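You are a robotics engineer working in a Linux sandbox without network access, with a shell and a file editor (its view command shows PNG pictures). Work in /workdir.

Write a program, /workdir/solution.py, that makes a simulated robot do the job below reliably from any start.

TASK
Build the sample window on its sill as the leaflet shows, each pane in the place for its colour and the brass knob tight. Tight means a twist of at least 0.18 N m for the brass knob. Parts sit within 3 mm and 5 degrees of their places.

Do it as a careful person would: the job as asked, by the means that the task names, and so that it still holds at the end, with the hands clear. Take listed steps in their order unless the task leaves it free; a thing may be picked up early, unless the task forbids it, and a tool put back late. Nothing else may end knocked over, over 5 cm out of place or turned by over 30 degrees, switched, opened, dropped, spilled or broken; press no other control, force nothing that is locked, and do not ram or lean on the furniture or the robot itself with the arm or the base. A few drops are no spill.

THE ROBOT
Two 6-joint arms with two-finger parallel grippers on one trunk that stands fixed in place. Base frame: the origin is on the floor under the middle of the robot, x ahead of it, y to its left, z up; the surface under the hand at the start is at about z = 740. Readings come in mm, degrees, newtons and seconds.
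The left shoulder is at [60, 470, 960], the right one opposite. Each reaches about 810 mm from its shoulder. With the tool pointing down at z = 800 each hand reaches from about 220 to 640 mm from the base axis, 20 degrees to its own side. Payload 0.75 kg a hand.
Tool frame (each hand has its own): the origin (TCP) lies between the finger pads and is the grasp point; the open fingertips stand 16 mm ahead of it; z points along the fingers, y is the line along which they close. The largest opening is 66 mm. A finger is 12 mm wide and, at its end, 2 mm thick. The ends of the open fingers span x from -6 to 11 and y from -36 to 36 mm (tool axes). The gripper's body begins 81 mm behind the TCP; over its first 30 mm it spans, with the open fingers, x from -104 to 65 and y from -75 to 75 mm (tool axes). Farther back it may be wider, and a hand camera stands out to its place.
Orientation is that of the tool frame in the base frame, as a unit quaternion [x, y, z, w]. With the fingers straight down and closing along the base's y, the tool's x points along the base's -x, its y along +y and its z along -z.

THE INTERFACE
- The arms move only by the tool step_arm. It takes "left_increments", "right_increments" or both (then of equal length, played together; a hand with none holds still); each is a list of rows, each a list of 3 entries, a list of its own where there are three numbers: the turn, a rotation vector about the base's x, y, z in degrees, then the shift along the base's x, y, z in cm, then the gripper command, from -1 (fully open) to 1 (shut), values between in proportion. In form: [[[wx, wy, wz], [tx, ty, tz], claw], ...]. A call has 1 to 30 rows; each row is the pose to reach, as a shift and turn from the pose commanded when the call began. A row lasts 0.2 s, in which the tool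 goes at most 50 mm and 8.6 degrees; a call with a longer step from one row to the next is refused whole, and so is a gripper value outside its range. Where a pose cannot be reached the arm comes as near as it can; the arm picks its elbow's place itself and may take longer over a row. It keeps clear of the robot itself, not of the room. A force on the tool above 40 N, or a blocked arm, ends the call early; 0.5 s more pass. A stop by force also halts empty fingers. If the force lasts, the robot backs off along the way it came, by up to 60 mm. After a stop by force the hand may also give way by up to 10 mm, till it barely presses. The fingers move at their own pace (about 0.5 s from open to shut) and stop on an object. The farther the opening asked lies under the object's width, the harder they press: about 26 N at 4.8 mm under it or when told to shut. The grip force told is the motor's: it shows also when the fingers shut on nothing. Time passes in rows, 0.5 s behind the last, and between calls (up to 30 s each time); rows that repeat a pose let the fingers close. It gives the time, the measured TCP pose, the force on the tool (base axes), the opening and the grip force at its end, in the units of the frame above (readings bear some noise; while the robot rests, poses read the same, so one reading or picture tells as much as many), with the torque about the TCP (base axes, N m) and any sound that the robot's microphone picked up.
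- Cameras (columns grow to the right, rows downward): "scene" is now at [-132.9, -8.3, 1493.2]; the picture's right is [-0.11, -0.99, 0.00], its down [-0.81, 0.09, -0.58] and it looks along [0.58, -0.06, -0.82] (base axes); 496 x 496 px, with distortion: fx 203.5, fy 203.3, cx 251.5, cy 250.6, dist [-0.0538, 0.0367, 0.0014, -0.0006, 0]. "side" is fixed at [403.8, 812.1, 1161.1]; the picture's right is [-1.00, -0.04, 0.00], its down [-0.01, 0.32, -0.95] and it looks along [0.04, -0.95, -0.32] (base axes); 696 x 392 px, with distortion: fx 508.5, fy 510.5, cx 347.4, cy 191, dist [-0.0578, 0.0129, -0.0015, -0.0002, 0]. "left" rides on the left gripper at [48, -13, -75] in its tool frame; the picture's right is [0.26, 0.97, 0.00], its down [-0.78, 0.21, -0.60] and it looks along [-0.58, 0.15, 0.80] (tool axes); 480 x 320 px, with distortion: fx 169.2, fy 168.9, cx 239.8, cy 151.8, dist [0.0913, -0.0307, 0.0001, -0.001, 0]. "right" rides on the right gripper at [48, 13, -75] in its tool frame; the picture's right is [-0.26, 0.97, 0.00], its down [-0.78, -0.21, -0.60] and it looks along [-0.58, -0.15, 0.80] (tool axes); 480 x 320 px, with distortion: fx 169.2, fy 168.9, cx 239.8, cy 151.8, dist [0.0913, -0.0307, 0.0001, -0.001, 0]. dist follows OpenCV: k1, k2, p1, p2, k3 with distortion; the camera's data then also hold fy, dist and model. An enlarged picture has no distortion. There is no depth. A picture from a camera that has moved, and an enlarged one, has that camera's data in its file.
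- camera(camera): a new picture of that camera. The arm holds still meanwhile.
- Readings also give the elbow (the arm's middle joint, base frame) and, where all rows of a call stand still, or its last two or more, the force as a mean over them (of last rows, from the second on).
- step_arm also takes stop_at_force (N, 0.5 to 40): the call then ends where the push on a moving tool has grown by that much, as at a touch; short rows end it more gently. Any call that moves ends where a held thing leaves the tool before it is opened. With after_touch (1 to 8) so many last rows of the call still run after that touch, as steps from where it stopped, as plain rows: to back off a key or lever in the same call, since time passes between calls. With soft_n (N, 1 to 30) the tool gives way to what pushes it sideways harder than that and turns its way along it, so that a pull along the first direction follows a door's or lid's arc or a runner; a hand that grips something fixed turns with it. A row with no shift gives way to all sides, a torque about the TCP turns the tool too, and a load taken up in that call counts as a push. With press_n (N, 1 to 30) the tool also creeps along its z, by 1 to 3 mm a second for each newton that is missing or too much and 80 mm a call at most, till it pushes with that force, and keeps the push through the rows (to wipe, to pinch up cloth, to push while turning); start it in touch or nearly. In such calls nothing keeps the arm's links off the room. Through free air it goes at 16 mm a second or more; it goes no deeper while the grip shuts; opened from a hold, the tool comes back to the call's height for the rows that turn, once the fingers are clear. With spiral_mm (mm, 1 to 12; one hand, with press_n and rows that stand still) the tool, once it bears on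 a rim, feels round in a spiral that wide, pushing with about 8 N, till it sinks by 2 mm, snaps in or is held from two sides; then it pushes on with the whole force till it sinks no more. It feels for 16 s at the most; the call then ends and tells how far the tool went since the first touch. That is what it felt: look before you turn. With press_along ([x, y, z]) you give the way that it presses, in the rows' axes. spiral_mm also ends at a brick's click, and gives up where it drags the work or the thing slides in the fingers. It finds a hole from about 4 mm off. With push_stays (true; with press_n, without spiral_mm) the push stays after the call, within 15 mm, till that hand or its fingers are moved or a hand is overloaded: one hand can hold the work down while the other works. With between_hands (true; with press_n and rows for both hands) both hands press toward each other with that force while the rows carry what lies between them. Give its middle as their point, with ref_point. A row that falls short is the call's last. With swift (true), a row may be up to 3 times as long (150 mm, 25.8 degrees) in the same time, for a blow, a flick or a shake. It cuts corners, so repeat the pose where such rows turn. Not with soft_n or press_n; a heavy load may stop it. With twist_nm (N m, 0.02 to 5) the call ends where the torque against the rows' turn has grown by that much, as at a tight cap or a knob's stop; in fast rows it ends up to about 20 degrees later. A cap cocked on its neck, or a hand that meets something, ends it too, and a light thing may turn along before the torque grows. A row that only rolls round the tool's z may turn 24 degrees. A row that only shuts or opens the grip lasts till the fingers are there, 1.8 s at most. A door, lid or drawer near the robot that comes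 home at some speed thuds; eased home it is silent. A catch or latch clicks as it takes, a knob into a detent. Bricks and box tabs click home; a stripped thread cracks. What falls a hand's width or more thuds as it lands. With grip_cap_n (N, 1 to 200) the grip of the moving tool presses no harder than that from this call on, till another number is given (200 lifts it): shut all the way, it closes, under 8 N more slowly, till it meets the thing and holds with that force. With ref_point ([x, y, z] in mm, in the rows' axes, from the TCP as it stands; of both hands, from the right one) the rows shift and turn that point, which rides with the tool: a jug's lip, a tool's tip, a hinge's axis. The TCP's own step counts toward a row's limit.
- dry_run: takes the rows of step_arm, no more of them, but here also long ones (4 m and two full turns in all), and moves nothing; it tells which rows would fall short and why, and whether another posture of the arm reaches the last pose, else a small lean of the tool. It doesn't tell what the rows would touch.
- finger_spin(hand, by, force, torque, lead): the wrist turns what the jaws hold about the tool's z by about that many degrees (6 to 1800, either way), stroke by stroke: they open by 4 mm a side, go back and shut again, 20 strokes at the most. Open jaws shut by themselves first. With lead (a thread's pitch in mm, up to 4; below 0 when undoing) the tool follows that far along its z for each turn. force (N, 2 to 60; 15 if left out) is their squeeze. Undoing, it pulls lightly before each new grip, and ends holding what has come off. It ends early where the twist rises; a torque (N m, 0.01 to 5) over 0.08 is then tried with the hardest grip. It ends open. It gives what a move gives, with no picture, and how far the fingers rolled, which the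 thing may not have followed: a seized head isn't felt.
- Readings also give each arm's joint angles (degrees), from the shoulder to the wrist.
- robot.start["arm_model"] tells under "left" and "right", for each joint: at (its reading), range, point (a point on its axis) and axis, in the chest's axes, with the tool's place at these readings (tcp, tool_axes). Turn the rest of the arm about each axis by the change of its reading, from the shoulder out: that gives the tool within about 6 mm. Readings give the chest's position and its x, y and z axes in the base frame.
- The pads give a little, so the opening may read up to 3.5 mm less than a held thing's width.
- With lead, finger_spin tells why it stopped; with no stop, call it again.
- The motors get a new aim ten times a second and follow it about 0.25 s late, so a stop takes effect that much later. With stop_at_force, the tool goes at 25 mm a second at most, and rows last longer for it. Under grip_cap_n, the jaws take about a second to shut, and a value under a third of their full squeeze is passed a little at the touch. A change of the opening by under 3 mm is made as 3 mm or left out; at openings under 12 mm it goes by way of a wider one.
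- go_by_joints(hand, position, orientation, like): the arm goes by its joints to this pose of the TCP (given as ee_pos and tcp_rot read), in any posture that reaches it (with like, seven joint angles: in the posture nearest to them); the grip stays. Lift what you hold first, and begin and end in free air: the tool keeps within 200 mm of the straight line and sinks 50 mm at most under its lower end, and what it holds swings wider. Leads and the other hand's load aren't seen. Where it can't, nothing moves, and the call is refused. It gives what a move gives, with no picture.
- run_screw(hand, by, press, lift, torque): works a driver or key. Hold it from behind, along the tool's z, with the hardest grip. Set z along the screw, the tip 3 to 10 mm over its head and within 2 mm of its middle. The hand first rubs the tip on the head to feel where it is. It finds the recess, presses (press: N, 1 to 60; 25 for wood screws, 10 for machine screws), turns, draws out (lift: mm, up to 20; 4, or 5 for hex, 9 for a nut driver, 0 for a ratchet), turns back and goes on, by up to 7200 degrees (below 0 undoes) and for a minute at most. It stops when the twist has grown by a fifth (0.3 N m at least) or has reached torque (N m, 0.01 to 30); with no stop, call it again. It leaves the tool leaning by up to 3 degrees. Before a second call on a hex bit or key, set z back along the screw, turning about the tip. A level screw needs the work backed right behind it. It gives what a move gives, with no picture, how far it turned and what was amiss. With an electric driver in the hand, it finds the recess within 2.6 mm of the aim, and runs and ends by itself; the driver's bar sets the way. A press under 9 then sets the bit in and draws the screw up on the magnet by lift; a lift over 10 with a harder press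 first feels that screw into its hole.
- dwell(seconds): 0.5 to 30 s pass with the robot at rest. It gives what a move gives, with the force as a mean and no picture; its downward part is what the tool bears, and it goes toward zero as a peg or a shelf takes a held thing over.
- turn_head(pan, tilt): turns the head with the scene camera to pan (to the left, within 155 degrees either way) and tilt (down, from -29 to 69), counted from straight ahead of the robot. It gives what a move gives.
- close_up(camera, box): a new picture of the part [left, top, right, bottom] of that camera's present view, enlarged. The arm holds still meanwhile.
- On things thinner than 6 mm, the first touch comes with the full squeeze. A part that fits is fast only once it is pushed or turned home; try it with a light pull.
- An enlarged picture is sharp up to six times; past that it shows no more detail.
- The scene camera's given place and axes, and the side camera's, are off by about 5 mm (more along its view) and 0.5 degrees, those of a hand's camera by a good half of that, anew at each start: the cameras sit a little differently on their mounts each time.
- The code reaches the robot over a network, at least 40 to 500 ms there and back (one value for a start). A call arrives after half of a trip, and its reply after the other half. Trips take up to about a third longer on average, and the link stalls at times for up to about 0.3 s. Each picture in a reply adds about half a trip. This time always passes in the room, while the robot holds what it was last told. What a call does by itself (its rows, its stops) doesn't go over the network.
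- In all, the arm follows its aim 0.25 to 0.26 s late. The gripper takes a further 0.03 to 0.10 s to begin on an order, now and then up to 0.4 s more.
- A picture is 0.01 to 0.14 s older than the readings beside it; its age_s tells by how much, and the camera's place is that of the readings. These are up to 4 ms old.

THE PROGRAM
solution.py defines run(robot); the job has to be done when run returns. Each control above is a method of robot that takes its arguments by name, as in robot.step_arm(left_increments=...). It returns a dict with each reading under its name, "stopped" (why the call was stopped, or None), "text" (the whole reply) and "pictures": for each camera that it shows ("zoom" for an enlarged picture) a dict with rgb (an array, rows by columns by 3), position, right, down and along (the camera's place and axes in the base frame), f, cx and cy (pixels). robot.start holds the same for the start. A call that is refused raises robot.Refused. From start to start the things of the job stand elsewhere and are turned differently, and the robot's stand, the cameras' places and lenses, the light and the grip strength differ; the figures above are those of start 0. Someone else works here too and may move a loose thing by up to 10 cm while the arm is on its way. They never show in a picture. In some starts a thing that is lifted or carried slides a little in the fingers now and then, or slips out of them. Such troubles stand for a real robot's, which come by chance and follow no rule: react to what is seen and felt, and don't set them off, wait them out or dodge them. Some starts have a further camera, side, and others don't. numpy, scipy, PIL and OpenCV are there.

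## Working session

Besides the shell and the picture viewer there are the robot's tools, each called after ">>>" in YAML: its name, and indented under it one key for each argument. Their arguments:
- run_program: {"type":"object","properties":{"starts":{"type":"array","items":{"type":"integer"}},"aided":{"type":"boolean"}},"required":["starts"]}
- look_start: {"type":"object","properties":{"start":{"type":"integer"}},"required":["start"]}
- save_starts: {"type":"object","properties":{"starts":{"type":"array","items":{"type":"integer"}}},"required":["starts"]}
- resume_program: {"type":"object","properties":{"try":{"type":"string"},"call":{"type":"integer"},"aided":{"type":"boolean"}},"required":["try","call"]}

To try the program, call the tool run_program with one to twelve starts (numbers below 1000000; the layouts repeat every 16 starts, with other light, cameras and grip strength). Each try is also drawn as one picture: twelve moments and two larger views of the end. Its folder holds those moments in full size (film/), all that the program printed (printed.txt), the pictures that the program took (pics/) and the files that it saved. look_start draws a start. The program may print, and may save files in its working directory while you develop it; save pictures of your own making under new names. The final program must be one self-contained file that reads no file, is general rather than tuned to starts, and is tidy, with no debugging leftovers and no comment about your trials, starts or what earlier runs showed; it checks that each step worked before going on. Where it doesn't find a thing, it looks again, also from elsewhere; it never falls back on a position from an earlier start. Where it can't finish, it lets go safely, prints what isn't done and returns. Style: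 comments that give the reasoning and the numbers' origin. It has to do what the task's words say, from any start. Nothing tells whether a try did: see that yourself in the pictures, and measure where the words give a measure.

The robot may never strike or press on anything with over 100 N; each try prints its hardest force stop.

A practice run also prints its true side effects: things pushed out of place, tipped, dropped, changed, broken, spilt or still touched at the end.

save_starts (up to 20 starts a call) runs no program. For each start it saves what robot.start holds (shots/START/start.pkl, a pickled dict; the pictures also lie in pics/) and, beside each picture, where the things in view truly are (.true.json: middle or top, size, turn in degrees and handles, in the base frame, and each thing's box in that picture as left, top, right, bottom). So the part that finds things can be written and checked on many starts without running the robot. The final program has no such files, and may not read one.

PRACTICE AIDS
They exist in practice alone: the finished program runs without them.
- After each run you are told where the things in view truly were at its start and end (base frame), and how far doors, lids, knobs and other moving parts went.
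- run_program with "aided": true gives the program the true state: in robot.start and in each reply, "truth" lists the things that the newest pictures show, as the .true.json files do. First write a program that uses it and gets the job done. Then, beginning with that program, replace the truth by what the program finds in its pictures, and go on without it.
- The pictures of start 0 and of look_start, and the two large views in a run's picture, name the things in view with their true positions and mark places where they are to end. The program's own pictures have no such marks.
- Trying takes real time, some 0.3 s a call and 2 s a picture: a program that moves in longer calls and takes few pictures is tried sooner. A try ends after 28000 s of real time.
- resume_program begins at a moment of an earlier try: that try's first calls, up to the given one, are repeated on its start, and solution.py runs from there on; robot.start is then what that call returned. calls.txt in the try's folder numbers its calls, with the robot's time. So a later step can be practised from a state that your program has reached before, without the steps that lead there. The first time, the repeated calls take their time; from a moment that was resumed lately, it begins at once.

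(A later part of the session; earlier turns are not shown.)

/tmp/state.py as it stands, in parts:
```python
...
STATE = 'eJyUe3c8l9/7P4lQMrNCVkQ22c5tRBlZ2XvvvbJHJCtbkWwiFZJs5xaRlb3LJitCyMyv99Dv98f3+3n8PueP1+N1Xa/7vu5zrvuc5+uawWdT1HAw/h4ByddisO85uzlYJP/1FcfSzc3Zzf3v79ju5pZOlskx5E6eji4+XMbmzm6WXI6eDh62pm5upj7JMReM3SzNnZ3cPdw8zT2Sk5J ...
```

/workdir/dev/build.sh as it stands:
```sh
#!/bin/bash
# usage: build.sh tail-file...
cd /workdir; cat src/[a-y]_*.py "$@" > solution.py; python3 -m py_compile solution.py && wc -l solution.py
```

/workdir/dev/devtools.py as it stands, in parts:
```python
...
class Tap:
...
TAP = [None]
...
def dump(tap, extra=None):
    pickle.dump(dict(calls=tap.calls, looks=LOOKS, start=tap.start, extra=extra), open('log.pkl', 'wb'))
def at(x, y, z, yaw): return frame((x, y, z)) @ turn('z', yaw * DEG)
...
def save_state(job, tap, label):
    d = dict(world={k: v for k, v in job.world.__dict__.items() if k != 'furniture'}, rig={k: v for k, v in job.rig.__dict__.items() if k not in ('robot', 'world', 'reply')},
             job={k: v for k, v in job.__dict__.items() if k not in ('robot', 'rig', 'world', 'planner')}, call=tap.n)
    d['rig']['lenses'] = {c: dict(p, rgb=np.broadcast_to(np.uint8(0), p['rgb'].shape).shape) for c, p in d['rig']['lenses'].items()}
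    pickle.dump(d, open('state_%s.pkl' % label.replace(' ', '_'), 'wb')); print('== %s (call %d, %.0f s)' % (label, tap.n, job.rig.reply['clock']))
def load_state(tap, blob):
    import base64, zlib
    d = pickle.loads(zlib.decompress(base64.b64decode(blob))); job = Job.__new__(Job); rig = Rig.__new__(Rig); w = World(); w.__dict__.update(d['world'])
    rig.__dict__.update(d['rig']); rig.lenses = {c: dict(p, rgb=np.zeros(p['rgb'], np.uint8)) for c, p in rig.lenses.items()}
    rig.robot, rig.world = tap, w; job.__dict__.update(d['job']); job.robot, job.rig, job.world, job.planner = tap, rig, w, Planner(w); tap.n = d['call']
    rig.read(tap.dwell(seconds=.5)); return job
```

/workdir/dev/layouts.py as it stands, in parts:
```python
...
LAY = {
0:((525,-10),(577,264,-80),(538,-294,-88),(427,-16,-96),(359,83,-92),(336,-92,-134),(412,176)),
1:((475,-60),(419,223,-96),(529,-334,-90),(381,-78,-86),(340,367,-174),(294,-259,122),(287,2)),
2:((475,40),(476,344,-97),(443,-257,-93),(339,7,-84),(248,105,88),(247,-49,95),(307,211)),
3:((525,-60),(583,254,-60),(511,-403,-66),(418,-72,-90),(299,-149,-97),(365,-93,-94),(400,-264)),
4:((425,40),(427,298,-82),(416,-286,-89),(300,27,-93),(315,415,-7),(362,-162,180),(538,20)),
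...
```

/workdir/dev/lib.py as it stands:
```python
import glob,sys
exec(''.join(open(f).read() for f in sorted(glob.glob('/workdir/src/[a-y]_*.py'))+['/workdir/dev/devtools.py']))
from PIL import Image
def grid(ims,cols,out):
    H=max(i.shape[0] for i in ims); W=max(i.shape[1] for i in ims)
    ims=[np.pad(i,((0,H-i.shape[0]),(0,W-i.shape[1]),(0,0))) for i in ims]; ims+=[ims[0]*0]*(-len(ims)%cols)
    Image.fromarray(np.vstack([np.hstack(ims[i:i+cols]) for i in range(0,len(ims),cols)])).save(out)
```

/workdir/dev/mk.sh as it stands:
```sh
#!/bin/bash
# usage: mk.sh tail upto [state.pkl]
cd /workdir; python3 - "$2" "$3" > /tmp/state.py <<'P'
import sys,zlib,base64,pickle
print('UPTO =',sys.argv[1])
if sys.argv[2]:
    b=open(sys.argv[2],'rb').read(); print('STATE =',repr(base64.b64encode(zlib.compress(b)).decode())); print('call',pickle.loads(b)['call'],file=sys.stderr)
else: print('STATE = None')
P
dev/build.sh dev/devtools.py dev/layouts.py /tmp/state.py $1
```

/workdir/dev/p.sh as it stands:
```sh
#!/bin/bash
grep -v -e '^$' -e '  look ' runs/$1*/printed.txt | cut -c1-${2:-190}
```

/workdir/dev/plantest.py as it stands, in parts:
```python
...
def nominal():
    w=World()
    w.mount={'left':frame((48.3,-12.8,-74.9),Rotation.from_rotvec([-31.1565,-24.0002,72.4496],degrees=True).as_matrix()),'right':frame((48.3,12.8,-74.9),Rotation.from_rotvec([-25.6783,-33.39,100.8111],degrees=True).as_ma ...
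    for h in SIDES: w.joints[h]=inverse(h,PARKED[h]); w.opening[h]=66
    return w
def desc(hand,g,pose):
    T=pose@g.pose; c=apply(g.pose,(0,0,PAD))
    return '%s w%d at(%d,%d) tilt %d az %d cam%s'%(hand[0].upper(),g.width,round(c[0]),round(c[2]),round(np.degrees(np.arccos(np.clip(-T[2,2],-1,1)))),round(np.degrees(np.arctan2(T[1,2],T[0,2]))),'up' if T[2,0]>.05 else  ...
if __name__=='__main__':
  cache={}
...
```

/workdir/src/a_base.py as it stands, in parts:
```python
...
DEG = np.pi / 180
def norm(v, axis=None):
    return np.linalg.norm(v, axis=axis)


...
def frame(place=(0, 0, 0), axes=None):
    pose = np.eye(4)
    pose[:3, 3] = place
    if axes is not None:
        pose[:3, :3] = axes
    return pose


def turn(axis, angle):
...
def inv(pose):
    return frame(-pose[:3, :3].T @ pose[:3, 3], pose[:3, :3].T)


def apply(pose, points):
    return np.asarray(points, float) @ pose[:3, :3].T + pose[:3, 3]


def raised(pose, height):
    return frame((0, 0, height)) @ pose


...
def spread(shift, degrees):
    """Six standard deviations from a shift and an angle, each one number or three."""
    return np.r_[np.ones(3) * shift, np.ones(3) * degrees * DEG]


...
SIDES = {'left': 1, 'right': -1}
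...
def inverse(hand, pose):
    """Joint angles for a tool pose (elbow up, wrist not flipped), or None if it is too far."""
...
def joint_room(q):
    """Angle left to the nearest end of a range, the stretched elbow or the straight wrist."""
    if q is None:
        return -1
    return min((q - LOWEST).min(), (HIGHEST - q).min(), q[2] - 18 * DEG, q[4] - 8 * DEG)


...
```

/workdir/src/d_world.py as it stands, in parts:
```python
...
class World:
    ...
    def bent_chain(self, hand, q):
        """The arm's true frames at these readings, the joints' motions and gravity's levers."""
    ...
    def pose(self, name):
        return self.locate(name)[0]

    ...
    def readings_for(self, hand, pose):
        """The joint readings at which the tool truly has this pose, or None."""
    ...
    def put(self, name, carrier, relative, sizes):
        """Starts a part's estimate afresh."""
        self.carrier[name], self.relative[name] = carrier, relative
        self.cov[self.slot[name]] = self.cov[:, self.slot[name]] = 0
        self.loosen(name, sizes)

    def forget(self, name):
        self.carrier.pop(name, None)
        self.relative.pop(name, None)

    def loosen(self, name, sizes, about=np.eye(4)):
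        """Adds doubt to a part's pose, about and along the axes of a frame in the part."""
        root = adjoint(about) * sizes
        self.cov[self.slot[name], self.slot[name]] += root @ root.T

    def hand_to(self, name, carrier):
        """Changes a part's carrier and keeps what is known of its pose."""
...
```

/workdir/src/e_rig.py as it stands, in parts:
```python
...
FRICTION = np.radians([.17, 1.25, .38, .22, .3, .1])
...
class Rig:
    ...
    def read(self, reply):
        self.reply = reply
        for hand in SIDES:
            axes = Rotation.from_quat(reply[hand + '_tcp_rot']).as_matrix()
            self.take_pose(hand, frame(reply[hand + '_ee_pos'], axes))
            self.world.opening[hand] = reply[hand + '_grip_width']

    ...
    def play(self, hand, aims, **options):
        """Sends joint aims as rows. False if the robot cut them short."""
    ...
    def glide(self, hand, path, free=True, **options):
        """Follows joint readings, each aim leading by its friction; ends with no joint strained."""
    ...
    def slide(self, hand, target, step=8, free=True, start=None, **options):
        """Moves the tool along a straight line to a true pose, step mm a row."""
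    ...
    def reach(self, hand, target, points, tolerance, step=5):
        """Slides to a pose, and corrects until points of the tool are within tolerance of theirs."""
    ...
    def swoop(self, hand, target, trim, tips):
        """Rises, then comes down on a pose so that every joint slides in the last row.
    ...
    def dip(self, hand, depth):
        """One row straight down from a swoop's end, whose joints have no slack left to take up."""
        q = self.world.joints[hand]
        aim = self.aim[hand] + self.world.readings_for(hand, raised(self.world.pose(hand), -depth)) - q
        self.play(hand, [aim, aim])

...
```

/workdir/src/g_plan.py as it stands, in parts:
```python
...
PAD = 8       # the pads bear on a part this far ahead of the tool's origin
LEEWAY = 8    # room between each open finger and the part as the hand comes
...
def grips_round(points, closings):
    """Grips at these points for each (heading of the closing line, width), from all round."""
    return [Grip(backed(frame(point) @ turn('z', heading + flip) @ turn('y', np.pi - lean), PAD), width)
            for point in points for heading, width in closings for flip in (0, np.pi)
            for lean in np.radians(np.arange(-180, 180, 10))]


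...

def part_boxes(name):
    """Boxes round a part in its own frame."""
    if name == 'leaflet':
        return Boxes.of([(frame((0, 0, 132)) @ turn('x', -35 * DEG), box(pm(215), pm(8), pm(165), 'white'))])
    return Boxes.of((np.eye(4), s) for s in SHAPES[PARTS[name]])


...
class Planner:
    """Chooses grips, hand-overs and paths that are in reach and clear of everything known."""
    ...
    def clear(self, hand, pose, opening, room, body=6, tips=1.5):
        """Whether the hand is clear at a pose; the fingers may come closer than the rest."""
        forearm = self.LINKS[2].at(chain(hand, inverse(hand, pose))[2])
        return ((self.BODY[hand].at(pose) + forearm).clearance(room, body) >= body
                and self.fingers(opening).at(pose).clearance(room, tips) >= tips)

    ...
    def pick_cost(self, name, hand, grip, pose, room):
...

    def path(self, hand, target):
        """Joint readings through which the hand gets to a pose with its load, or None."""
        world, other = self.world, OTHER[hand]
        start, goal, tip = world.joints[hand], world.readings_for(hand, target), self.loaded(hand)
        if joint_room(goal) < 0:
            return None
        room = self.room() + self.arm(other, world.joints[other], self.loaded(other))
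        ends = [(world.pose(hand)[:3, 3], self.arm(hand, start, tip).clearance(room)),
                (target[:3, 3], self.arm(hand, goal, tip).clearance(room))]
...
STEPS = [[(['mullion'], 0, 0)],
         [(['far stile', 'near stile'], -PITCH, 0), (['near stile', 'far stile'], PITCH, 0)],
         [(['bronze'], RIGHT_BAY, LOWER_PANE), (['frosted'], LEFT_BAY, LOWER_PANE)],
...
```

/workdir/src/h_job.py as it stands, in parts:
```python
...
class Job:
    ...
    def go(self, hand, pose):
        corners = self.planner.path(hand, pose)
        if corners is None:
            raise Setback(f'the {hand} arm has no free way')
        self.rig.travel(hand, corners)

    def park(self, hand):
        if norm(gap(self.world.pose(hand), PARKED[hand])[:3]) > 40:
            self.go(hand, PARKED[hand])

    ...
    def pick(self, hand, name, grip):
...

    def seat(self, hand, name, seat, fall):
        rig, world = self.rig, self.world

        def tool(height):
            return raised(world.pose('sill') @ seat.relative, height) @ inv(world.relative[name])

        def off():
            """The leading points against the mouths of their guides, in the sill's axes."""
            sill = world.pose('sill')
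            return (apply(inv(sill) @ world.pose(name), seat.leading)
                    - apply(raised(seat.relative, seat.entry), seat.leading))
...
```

View /workdir/runs/018_start0/film.png

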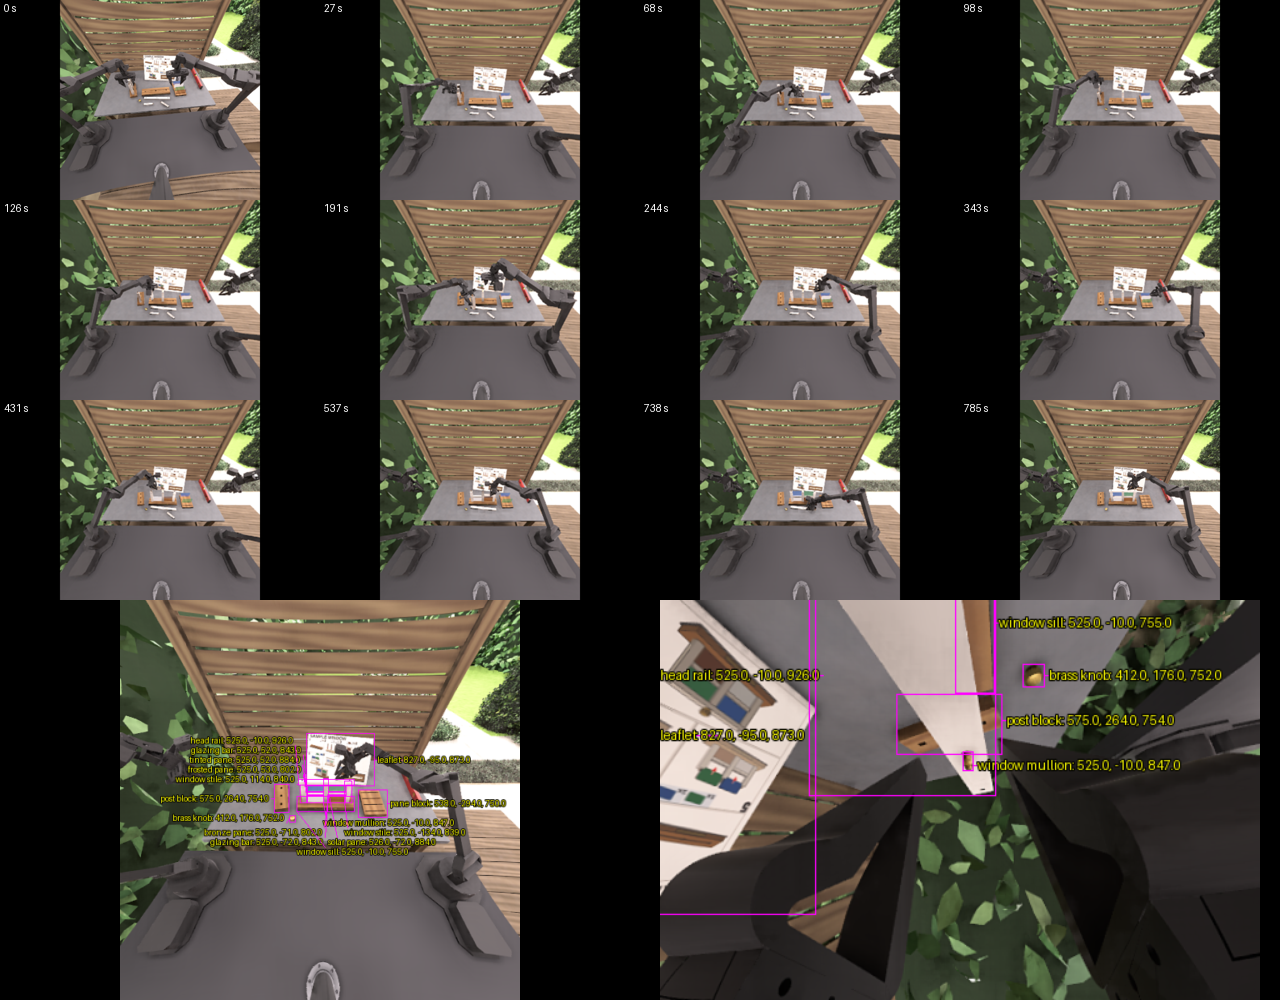

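```bash
cd /workdir; python3 - <<'E'
p='/workdir/src/g_plan.py'; s=open(p).read()
s=s.replace('''    def path(self, hand, target):''','''    def strokes(self, knob, among=None):
        """Ways to turn the knob on its stud, the widest first: hand, grip, first and last heading.

        The stud is mostly out of reach from straight above, so the leaning tool swings round it.
        """
        room, found, headings = self.room('knob'), [], np.radians(np.arange(360, -365, -5))
        upright = frame(knob[:3, 3])
        for hand, grip in among or [(hand, g) for hand in SIDES for g in TURNING_GRIPS]:
            run, last = [], None
            for heading in headings:
                tool = upright @ turn('z', heading) @ grip.pose
                q = inverse(hand, tool)
                fine = (joint_room(q) > 8 * DEG and q[2] > 36 * DEG and joint_room(inverse(hand, raised(tool, 45))) > 4 * DEG
                        and self.clear(hand, tool, grip.width + 2 * LEEWAY, room, 6, 3))
                if not fine or run and np.abs(q - last).max() > 20 * DEG:
                    if len(run) > 4:
                        found.append((hand, grip, run[0], run[-1]))
                    run = []
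                if fine:
                    run, last = run + [heading], q
        return sorted(found, key=lambda s: s[3] - s[2])

    def path(self, hand, target):''')
s=s.replace('''

def part_boxes(name):''','''TURNING_GRIPS = [g for g in grips_round([(0, 0, 16)], [(0, 27.4)]) if g.pose[2, 2] < -.3 and g.pose[0, 2] > -.01]


def part_boxes(name):''')
open(p,'w').write(s)
E
cat > /tmp/v.py <<'E'
exec(open('/workdir/dev/plantest.py').read().split("if __name__")[0])
for sx,sy in sorted({v[0] for v in LAY.values()}):
    w=nominal(); w.put('sill',None,at(sx,sy,770,-90),spread(1,1)); w.put('rail','sill',frame((0,0,156)),spread(1,1))
    for n,x in (('mullion',0),('near stile',124),('far stile',-124)): w.put(n,'sill',frame((x,0,0)),spread(1,1))
    w.put('leaflet',None,at(sx+235,sy,740,-90),spread(1,1))
    w.forget('mullion'); P=Planner(w); t=time.time(); K=w.pose('sill')@frame((0,0,165)); S=P.strokes(K)
    seen=[]
    for h,g,a,b in S:
        d=desc(h,g,frame(K[:3,3])@turn('z',a)).split(' ',3); d='%s %s %d'%(d[0],d[3],round((a-b)/DEG))
        if d not in seen: seen.append(d)
    print(sx,sy,'%.1fs'%(time.time()-t),seen[:6])
E
python3 /tmp/v.py
```

```text
425 -10 0.4s ['R tilt 40 az 125 camdn 145', 'R tilt 30 az 120 camdn 140', 'L tilt 40 az 15 camdn 135', 'L tilt 30 az 10 camdn 125', 'L tilt 40 az 0 camdn 120', 'R tilt 20 az 110 camdn 120']
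425 40 0.4s ['L tilt 40 az 35 camdn 170', 'L tilt 20 az 30 camdn 160', 'L tilt 30 az 30 camdn 160', 'L tilt 10 az 20 camdn 140', 'L tilt 40 az 0 camdn 135', 'L tilt 20 az 0 camdn 130']
425 90 0.5s ['L tilt 0 az 120 cam 330', 'L tilt 10 az 85 camdn 265', 'L tilt 20 az 65 camdn 220', 'L tilt 0 az 0 cam 210', 'L tilt 30 az 55 camdn 205', 'L tilt 40 az 55 camdn 200']
475 -110 0.4s ['R tilt 0 az -155 cam 330', 'R tilt 0 az 180 cam 305', 'R tilt 10 az 135 camdn 185', 'R tilt 20 az 130 camdn 180', 'R tilt 30 az 130 camdn 180', 'R tilt 40 az 130 camdn 180']
475 -60 0.3s ['R tilt 40 az 120 camdn 150', 'R tilt 30 az 115 camdn 140', 'R tilt 20 az 105 camdn 125', 'L tilt 50 az -5 camdn 90', 'R tilt 50 az 125 camdn 70', 'R tilt 40 az 120 camup 70']
475 40 0.3s ['L tilt 40 az 25 camdn 140', 'L tilt 30 az 15 camdn 125', 'L tilt 40 az 0 camdn 115', 'L tilt 30 az 0 camdn 110', 'L tilt 20 az 5 camdn 100', 'R tilt 50 az 100 camdn 100']
525 -110 0.2s ['R tilt 40 az 110 camdn 145', 'R tilt 30 az 105 camdn 135', 'R tilt 20 az 95 camdn 115', 'R tilt 50 az 30 camdn 70', 'R tilt 50 az 30 camup 70', 'R tilt 50 az 115 camdn 65']
525 -60 0.2s ['R tilt 40 az 100 camdn 120', 'R tilt 30 az 90 camdn 100', 'R tilt 50 az 40 camdn 65', 'L tilt 50 az -20 camdn 60', 'R tilt 50 az 105 camdn 60', 'R tilt 50 az 35 camup 60']
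525 -10 0.2s ['R tilt 50 az 95 camdn 105', 'L tilt 50 az 0 camdn 95', 'R tilt 40 az 90 camdn 90', 'L tilt 40 az -10 camdn 70', 'R tilt 50 az 40 camup 50', 'R tilt 30 az 70 camdn 50']
525 90 0.3s ['L tilt 40 az 30 camdn 140', 'L tilt 30 az 20 camdn 120', 'L tilt 40 az 0 camdn 110', 'L tilt 30 az 0 camdn 100', 'L tilt 20 az 10 camdn 95', 'L tilt 20 az 0 camdn 85']
575 -60 0.2s ['R tilt 50 az 90 camdn 105', 'R tilt 40 az 80 camdn 85', 'L tilt 60 az -20 camdn 50', 'R tilt 70 az 25 camdn 45', 'R tilt 70 az 25 camup 45', 'R tilt 50 az 30 camup 45']
575 -10 0.2s ['R tilt 50 az 80 camdn 75', 'L tilt 50 az -10 camdn 65', 'R tilt 40 az 65 camdn 45', 'R tilt 60 az 30 camdn 35', 'R tilt 60 az 30 camup 35', 'R tilt 50 az 35 camup 30']
575 40 0.2s ['L tilt 50 az 5 camdn 90', 'L tilt 50 az 0 camdn 85', 'L tilt 40 az -5 camdn 70', 'R tilt 50 az 65 camdn 40', 'L tilt 70 az 15 camdn 40', 'L tilt 70 az 15 camup 40']
```

```bash
cd /workdir; python3 - <<'E'
p='/workdir/src/h_job.py'; s=open(p).read()
s=s.replace('''    def seat(self, hand, name, seat, fall):
        rig, world = self.rig, self.world
''','''    def seat(self, hand, name, seat, fall):
        rig, world = self.rig, self.world
''')
open(p,'w').write(s)
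E
cat > dev/t_k.py <<'E'
import traceback
def run(robot):
    tap = Tap(robot); TAP[0] = tap
    try:
        job = load_state(tap, STATE); w = job.world; rig = job.rig; P = job.planner; name = 'knob'
        K = lambda h=0: w.pose('mullion') @ frame((0, 0, 165 + h))
        hand, grip, a, b = [s for s in P.strokes(K()) if s[0] == 'left'][0]
        print(desc(hand, grip, frame() @ turn('z', a)), a / DEG, b / DEG)
        job.park('right')
        c = [(P.pick_cost(name, hand, grip, frame(w.pose(name)[:3, 3]) @ turn('z', t * DEG), P.room(name)), t) for t in range(0, 360, 10)]
        t = min(x for x in c if x[0] is not None)[1]
        w.put(name, None, frame(w.pose(name)[:3, 3]) @ turn('z', t * DEG), spread((1, 1, .3), (.1, .1, .01)))
        job.pick(hand, name, grip)
        def tool(h, heading): return frame(K(h)[:3, 3]) @ turn('z', heading) @ inv(w.relative[name])
        def off(): return apply(inv(K()), w.pose(name)[:3, 3])
        def look(slip=.3):
            if w.carrier[name] == hand: w.loosen(name, spread(slip, (slip, slip, 0)), frame((0, 0, 15)))
            w.loosen('mullion', spread(.1, .3)); w.loosen('rail', spread(.6, .1))
            m = [K(12)[:3, 3]]
            rig.look(('scene', m, 60), (hand,), (hand, m, 30)); print('    seen', off(), 'tilt', w.pose(name)[:2, 2] / DEG, 'mullion', w.pose('mullion')[:2, 2] / DEG, rig.reply[hand + '_contact_force'], rig.reply[hand + '_moment'])
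        job.go(hand, tool(45, a)); look(1); rig.slide(hand, tool(26, a)); trim = np.zeros(6)
        for k in range(12):
            h = 18 if k < 2 else 13.5
            trim += rig.swoop(hand, tool(h, a), trim, apply(w.relative[name], [(0, 0, 0)])) / min(k + 1, 6); print('  swoop', off())
            if k < 2: look()
            elif norm(off()[:2]) < .6 and off()[2] < 15: break
        rig.dip(hand, 6); look(); rig.dip(hand, 3); look()
        save_state(job, tap, 'on')
        for n in range(6):
            h = off()[2] - 4
            path = [w.readings_for(hand, tool(h, t)) for t in np.linspace(a, b, int((a - b) / (5 * DEG)) + 1)[1:]]
            rig.glide(hand, path, False); print('stroke', n, 'hand says', off()); look()
            rig.grip(hand, 38, 3); w.hand_to(name, 'mullion'); w.loosen(name, spread(1, (1, 1, 0))); look()
            w.relative[name] = w.relative[name] @ turn('z', a - b)
            G = lambda t: frame(w.pose(name)[:3, 3]) @ turn('z', t) @ grip.pose
            rig.glide(hand, [w.readings_for(hand, G(t)) for t in np.linspace(b, a, int((a - b) / (7 * DEG)) + 1)[1:]])
            rig.reach(hand, G(a), [(0, 0, PAD)], 1.2); rig.grip(hand, 0, 4); print('   width', w.opening[hand]); w.hand_to(name, hand)
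        save_state(job, tap, 'six')
    except Exception: traceback.print_exc(file=__import__('sys').stdout)
    dump(tap); print('\n' * 3000)
E
dev/mk.sh dev/t_k.py 10 runs/018_start0/state_end.pkl; tail -3 runs/018_start0/calls.txt
```

```text
1437 solution.py
674 784.1 s close_up
675 784.3 s close_up
676 784.5 s close_upcall 676
```

>>> resume_program:
  try: "018_start0"
  call: 676
  aided: true

```text
start 0: the program ran to its end; ended at 941 s after 115 calls; force stops 0; side effects: win knob is still touched; picture: runs/019_start0/film.png
truly, at the start (base frame, mm): window stile middle [646.0, 276.0, 837.0], turned -80.0 degrees; window mullion middle [577.0, 264.0, 845.0], turned -80.0 degrees; window stile middle [508.0, 252.0, 837.0], turned 100.0 degrees; frosted pane middle [563.0, -293.0, 781.0], turned -88.0 degrees; bronze pane middle [463.0, -296.0, 781.0], turned -88.0 degrees; tinted pane middle [613.0, -291.0, 781.0], turned -88.0 degrees; solar pane middle [513.0, -294.0, 781.0], turned -88.0 degrees; glazing bar middle [359.0, 83.0, 748.0], turned -92.0 degrees; glazing bar middle [336.0, -92.0, 748.0], turned -134.0 degrees; head rail middle [427.0, -16.0, 749.0], turned -96.0 degrees; brass knob middle [412.0, 176.0, 752.0], turned 57.0 degrees; post block middle [577.0, 264.0, 754.0], turned -80.0 degrees; window sill middle [525.0, -10.0, 755.0], turned -90.0 degrees; pane block middle [538.0, -294.0, 750.0], turned -88.0 degrees
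truly, at the end (base frame, mm): window stile middle [525.0, 114.0, 839.0], turned -90.0 degrees; window mullion middle [525.0, -10.0, 848.0], turned -91.0 degrees; window stile middle [525.0, -134.0, 839.0], turned 90.0 degrees; frosted pane middle [525.0, 53.0, 802.0], turned -90.0 degrees; bronze pane middle [525.0, -72.0, 802.0], turned -90.0 degrees; tinted pane middle [525.0, 53.0, 884.0], turned -90.0 degrees; solar pane middle [525.0, -71.0, 884.0], turned -90.0 degrees; glazing bar middle [525.0, 53.0, 843.0], turned -90.0 degrees; glazing bar middle [525.0, -72.0, 843.0], turned -90.0 degrees; head rail middle [525.0, -9.0, 926.0], turned -90.0 degrees; brass knob middle [525.0, -9.0, 951.0], turned -148.0 degrees; window sill middle [525.0, -10.0, 755.0], turned -90.0 degrees; leaflet middle [827.0, -95.0, 873.0], turned -99.0 degrees; post block middle [575.0, 264.0, 754.0], turned -80.0 degrees; pane block middle [538.0, -294.0, 750.0], turned -88.0 degrees
```

```bash
cd /workdir; dev/p.sh 019
```

```text
L w27 at(0,16) tilt 50 az 0 camdn 0.0 -95.0
     reach [-0.92  2.02 -2.45]
     reach [0.88 0.43 1.01]
   width 27.4 off [-2.12 -0.19  0.17 -0.08 -0.11 -0.31]
    seen [-0.6  -4.04 34.1 ] tilt [ 2.14 -0.32] mullion [-0.24  0.09] [-4.7, 4.8, -3.0] [0.23, 0.0, 0.23]
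  swoop [ 1.28  0.42 16.89]
    seen [ 1.23  0.59 16.55] tilt [0.07 0.75] mullion [-0.41  0.06] [-0.6, 0.5, 4.0] [0.1, 0.24, 0.21]
  swoop [-0.08 -0.81 19.81]
    seen [-0.1  -0.71 19.6 ] tilt [0.4  0.21] mullion [-0.51  0.07] [2.0, -3.4, 4.4] [0.08, 0.22, 0.23]
  swoop [-0.88  0.34 14.33]
  swoop [-0.06  0.45 10.71]
    seen [-0.13 -0.    6.61] tilt [0.53 0.1 ] mullion [-0.37  0.03] [3.7, -5.9, 5.2] [0.15, 0.2, 0.2]
    seen [-0.15  0.12  5.92] tilt [0.5  0.14] mullion [ 0.06 -0.02] [5.3, -10.1, 6.8] [0.06, 0.25, 0.22]
== on (call 721, 836 s)
stroke 0 hand says [ 1.11 -0.28  8.27]
    seen [0.56 0.14 5.45] tilt [-0.55 -0.7 ] mullion [0.02 0.46] [-11.5, 5.9, -1.3] [-0.16, -0.07, 0.24]
    seen [0.21 0.28 5.03] tilt [ 0.06 -2.41] mullion [0.14 0.08] [-8.7, 5.5, -0.9] [-0.15, -0.02, 0.12]
     reach [-1.02 -1.14 -1.88]
     reach [-0.59 -0.21 -0.79]
   width 27.0
stroke 1 hand says [-0.4   0.8   4.98]
    seen [0.98 0.23 4.97] tilt [ 0.03 -0.26] mullion [0.52 0.64] [-0.3, -0.2, 0.2] [-0.05, 0.13, -0.09]
    seen [ 0.27 -0.04  4.7 ] tilt [-0.5 -2. ] mullion [0.28 0.1 ] [-19.8, 12.9, -4.5] [-0.23, -0.08, 0.2]
     reach [0.54 1.64 1.53]
     reach [ 0.29  0.41 -1.17]
   width 27.4
stroke 2 hand says [0.47 0.43 4.55]
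    seen [0.73 0.93 4.55] tilt [-0.2  -0.85] mullion [0.59 0.49] [-15.6, 9.7, -0.3] [-0.31, -0.2, 0.16]
    seen [0.65 0.12 2.61] tilt [-0.14  0.86] mullion [0.39 0.08] [18.5, -11.5, 3.8] [0.28, 0.12, -0.17]
     reach [-0.25 -0.11 -0.06]
   width 27.4
stroke 3 hand says [ 1.6  -0.97  2.34]
    seen [1.02 0.21 4.09] tilt [ 0.65 -0.24] mullion [0.17 0.26] [-2.2, -0.2, 0.0] [-0.2, -0.07, 0.21]
    seen [-0.19  0.06  4.21] tilt [ 0.85 -1.83] mullion [0.18 0.03] [-4.4, 2.6, -1.3] [-0.24, -0.09, 0.21]
     reach [-0.21 -1.1  -0.6 ]
   width 27.0
stroke 4 hand says [-0.1   0.55  4.06]
    seen [ 0.71 -0.38  3.9 ] tilt [-0.3  -0.55] mullion [0.46 0.43] [8.4, -7.0, 2.2] [0.09, -0.11, -0.02]
    seen [-0.32 -0.4   4.12] tilt [-0.63 -2.38] mullion [0.27 0.04] [5.6, -2.9, 0.6] [-0.06, 0.17, -0.09]
     reach [ 0.18  0.29 -0.76]
   width 27.4
stroke 5 hand says [1.15 0.13 3.63]
    seen [1.39 1.19 3.61] tilt [ 0.18 -0.08] mullion [0.36 0.05] [26.2, -16.5, 7.0] [0.21, 0.07, -0.13]
    seen [0.26 0.21 3.63] tilt [-0.87 -1.88] mullion [0.25 0.09] [-15.6, 9.2, -3.3] [-0.24, -0.1, 0.17]
     reach [ 0.87 -0.91 -1.2 ]
     reach [ 0.12 -0.31 -3.93]
     reach [-0.03  1.21 -0.22]
   width 27.0
== six (call 791, 941 s)
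```

```bash
cd /workdir; cat > dev/t_k.py <<'E'
import traceback
def run(robot):
    tap = Tap(robot); TAP[0] = tap
    try:
        job = load_state(tap, STATE); w = job.world; rig = job.rig; P = job.planner; name = 'knob'
        K = lambda h=0: w.pose('mullion') @ frame((0, 0, 165 + h))
        hand, grip, a, b = [s for s in P.strokes(K()) if s[0] == 'left'][0]
        def tool(h, heading): return frame(K(h)[:3, 3]) @ turn('z', heading) @ grip.pose
        def off(): return apply(inv(K()), w.pose(name)[:3, 3])
        def heading(): z = w.pose(hand)[:3, 2]; return np.arctan2(z[1], z[0]) - np.arctan2(grip.pose[1, 2], grip.pose[0, 2])
        def torques():
            r = rig.reply; M = np.array(r[hand + '_moment']); F = np.array(r[hand + '_contact_force']); fr, mo, _ = w.bent_chain(hand, w.joints[hand]); T = fr[6]
            return mo.T @ np.r_[F / 1000, M + np.cross(T[:3, 3] / 1000, F)]
        def look(slip=.3):
            w.loosen(name, spread(slip, (slip, slip, 0)), frame((0, 0, 15)))
            w.loosen('mullion', spread(.1, .3)); w.loosen('rail', spread(.6, .1)); w.loosen('sill', spread((.3, .3, 0), (0, 0, .3)))
            m = [K(12)[:3, 3]]
            rig.look(('scene', m, 160), (hand, m, 30)); print('    seen', off(), 'sill', np.degrees(np.arctan2(w.pose('sill')[1, 0], w.pose('sill')[0, 0])).round(2))
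        def again():
            rig.grip(hand, 38, 3); w.hand_to(name, 'mullion'); h = off()[2]; t = heading()
            rig.glide(hand, [w.readings_for(hand, tool(h, t)) for t in np.linspace(t, a, int((a - t) / (7 * DEG)) + 2)[1:]])
            rig.reach(hand, tool(h, a), [(0, 0, PAD)], 1.2); rig.grip(hand, 0, 4); w.put(name, 'mullion', frame((0, 0, 165 + h)), spread(.5, .1)); w.hand_to(name, hand)
        for n in range(16):
            h = off()[2] - .5
            path = [w.readings_for(hand, tool(h, t)) for t in np.linspace(a, b, int((a - b) / (3 * DEG)) + 1)[1:]]
            ok = rig.glide(hand, path, False, twist_nm=.2); print('stroke', n, ok, 'heading', heading() / DEG, torques(), rig.reply['text'].split('\n')[-1] if not ok else ''); look()
            if not ok and off()[2] < .7: break
            again()
        save_state(job, tap, 'home'); again(); h = off()[2]; aim0 = rig.aim[hand]
        for k in range(1, 40):
            t = a - k * 2 * DEG; q = w.readings_for(hand, tool(h, t)); drive = np.sign(q - w.readings_for(hand, tool(h, t + 2 * DEG)))
            rig.play(hand, [q + rig.sag[hand] + FRICTION * drive] * 2); print('  ', k * 2, round((a - heading()) / DEG, 1), torques(), rig.reply[hand + '_moment'], rig.reply[hand + '_gripper_force'])
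            if k % 10 == 0: look()
    except Exception: traceback.print_exc(file=__import__('sys').stdout)
    dump(tap); print('\n' * 3000)
E
dev/mk.sh dev/t_k.py 10 runs/019_start0/state_six.pkl
```

```text
1432 solution.pycall 791
```

>>> resume_program:
  try: "019_start0"
  call: 791
  aided: true

```text
start 0: the program ran to its end; ended at 955 s after 6 calls; force stops 0; side effects: none; picture: runs/020_start0/film.png
truly, at the start (base frame, mm): window stile middle [646.0, 276.0, 837.0], turned -80.0 degrees; window mullion middle [577.0, 264.0, 845.0], turned -80.0 degrees; window stile middle [508.0, 252.0, 837.0], turned 100.0 degrees; frosted pane middle [563.0, -293.0, 781.0], turned -88.0 degrees; bronze pane middle [463.0, -296.0, 781.0], turned -88.0 degrees; tinted pane middle [613.0, -291.0, 781.0], turned -88.0 degrees; solar pane middle [513.0, -294.0, 781.0], turned -88.0 degrees; glazing bar middle [359.0, 83.0, 748.0], turned -92.0 degrees; glazing bar middle [336.0, -92.0, 748.0], turned -134.0 degrees; head rail middle [427.0, -16.0, 749.0], turned -96.0 degrees; brass knob middle [412.0, 176.0, 752.0], turned 57.0 degrees; post block middle [577.0, 264.0, 754.0], turned -80.0 degrees; window sill middle [525.0, -10.0, 755.0], turned -90.0 degrees; pane block middle [538.0, -294.0, 750.0], turned -88.0 degrees
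truly, at the end (base frame, mm): window stile middle [525.0, 114.0, 839.0], turned -90.0 degrees; window mullion middle [525.0, -10.0, 847.0], turned -91.0 degrees; window stile middle [525.0, -134.0, 839.0], turned 90.0 degrees; frosted pane middle [525.0, 53.0, 802.0], turned -90.0 degrees; bronze pane middle [525.0, -72.0, 802.0], turned -90.0 degrees; tinted pane middle [525.0, 52.0, 884.0], turned -90.0 degrees; solar pane middle [525.0, -72.0, 884.0], turned -90.0 degrees; glazing bar middle [525.0, 53.0, 843.0], turned -90.0 degrees; glazing bar middle [525.0, -72.0, 843.0], turned -90.0 degrees; head rail middle [525.0, -10.0, 926.0], turned -90.0 degrees; brass knob middle [525.0, -10.0, 951.0], turned 122.0 degrees; window sill middle [525.0, -10.0, 755.0], turned -90.0 degrees; leaflet middle [827.0, -95.0, 873.0], turned -99.0 degrees; post block middle [575.0, 264.0, 754.0], turned -80.0 degrees; pane block middle [538.0, -294.0, 750.0], turned -88.0 degrees
```

```bash
cd /workdir; dev/p.sh 020 | grep -v reach
```

```text
stroke 0 True heading -89.91843768994397 [-1.69  0.57  1.81 -0.04  2.03 -0.07] 
    seen [ 0.43 -0.17  3.68] sill -90.0
Traceback (most recent call last):
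  File "solution.py", line 1425, in run
    again()
    ~~~~~^^
  File "solution.py", line 1418, in again
    rig.glide(hand, [w.readings_for(hand, tool(h, t)) for t in np.linspace(t, a, int((a - t) / (7 * DEG)) + 2)[1:]])
    ~~~~~~~~~^^^^^^^^^^^^^^^^^^^^^^^^^^^^^^^^^^^^^^^^^^^^^^^^^^^^^^^^^^^^^^^^^^^^^^^^^^^^^^^^^^^^^^^^^^^^^^^^^^^^^^^
  File "solution.py", line 715, in glide
    drive = np.clip(drive + (q - last) / (.08 * DEG), -1, 1)
                             ~~^~~~~~
TypeError: unsupported operand type(s) for -: 'NoneType' and 'float'
```

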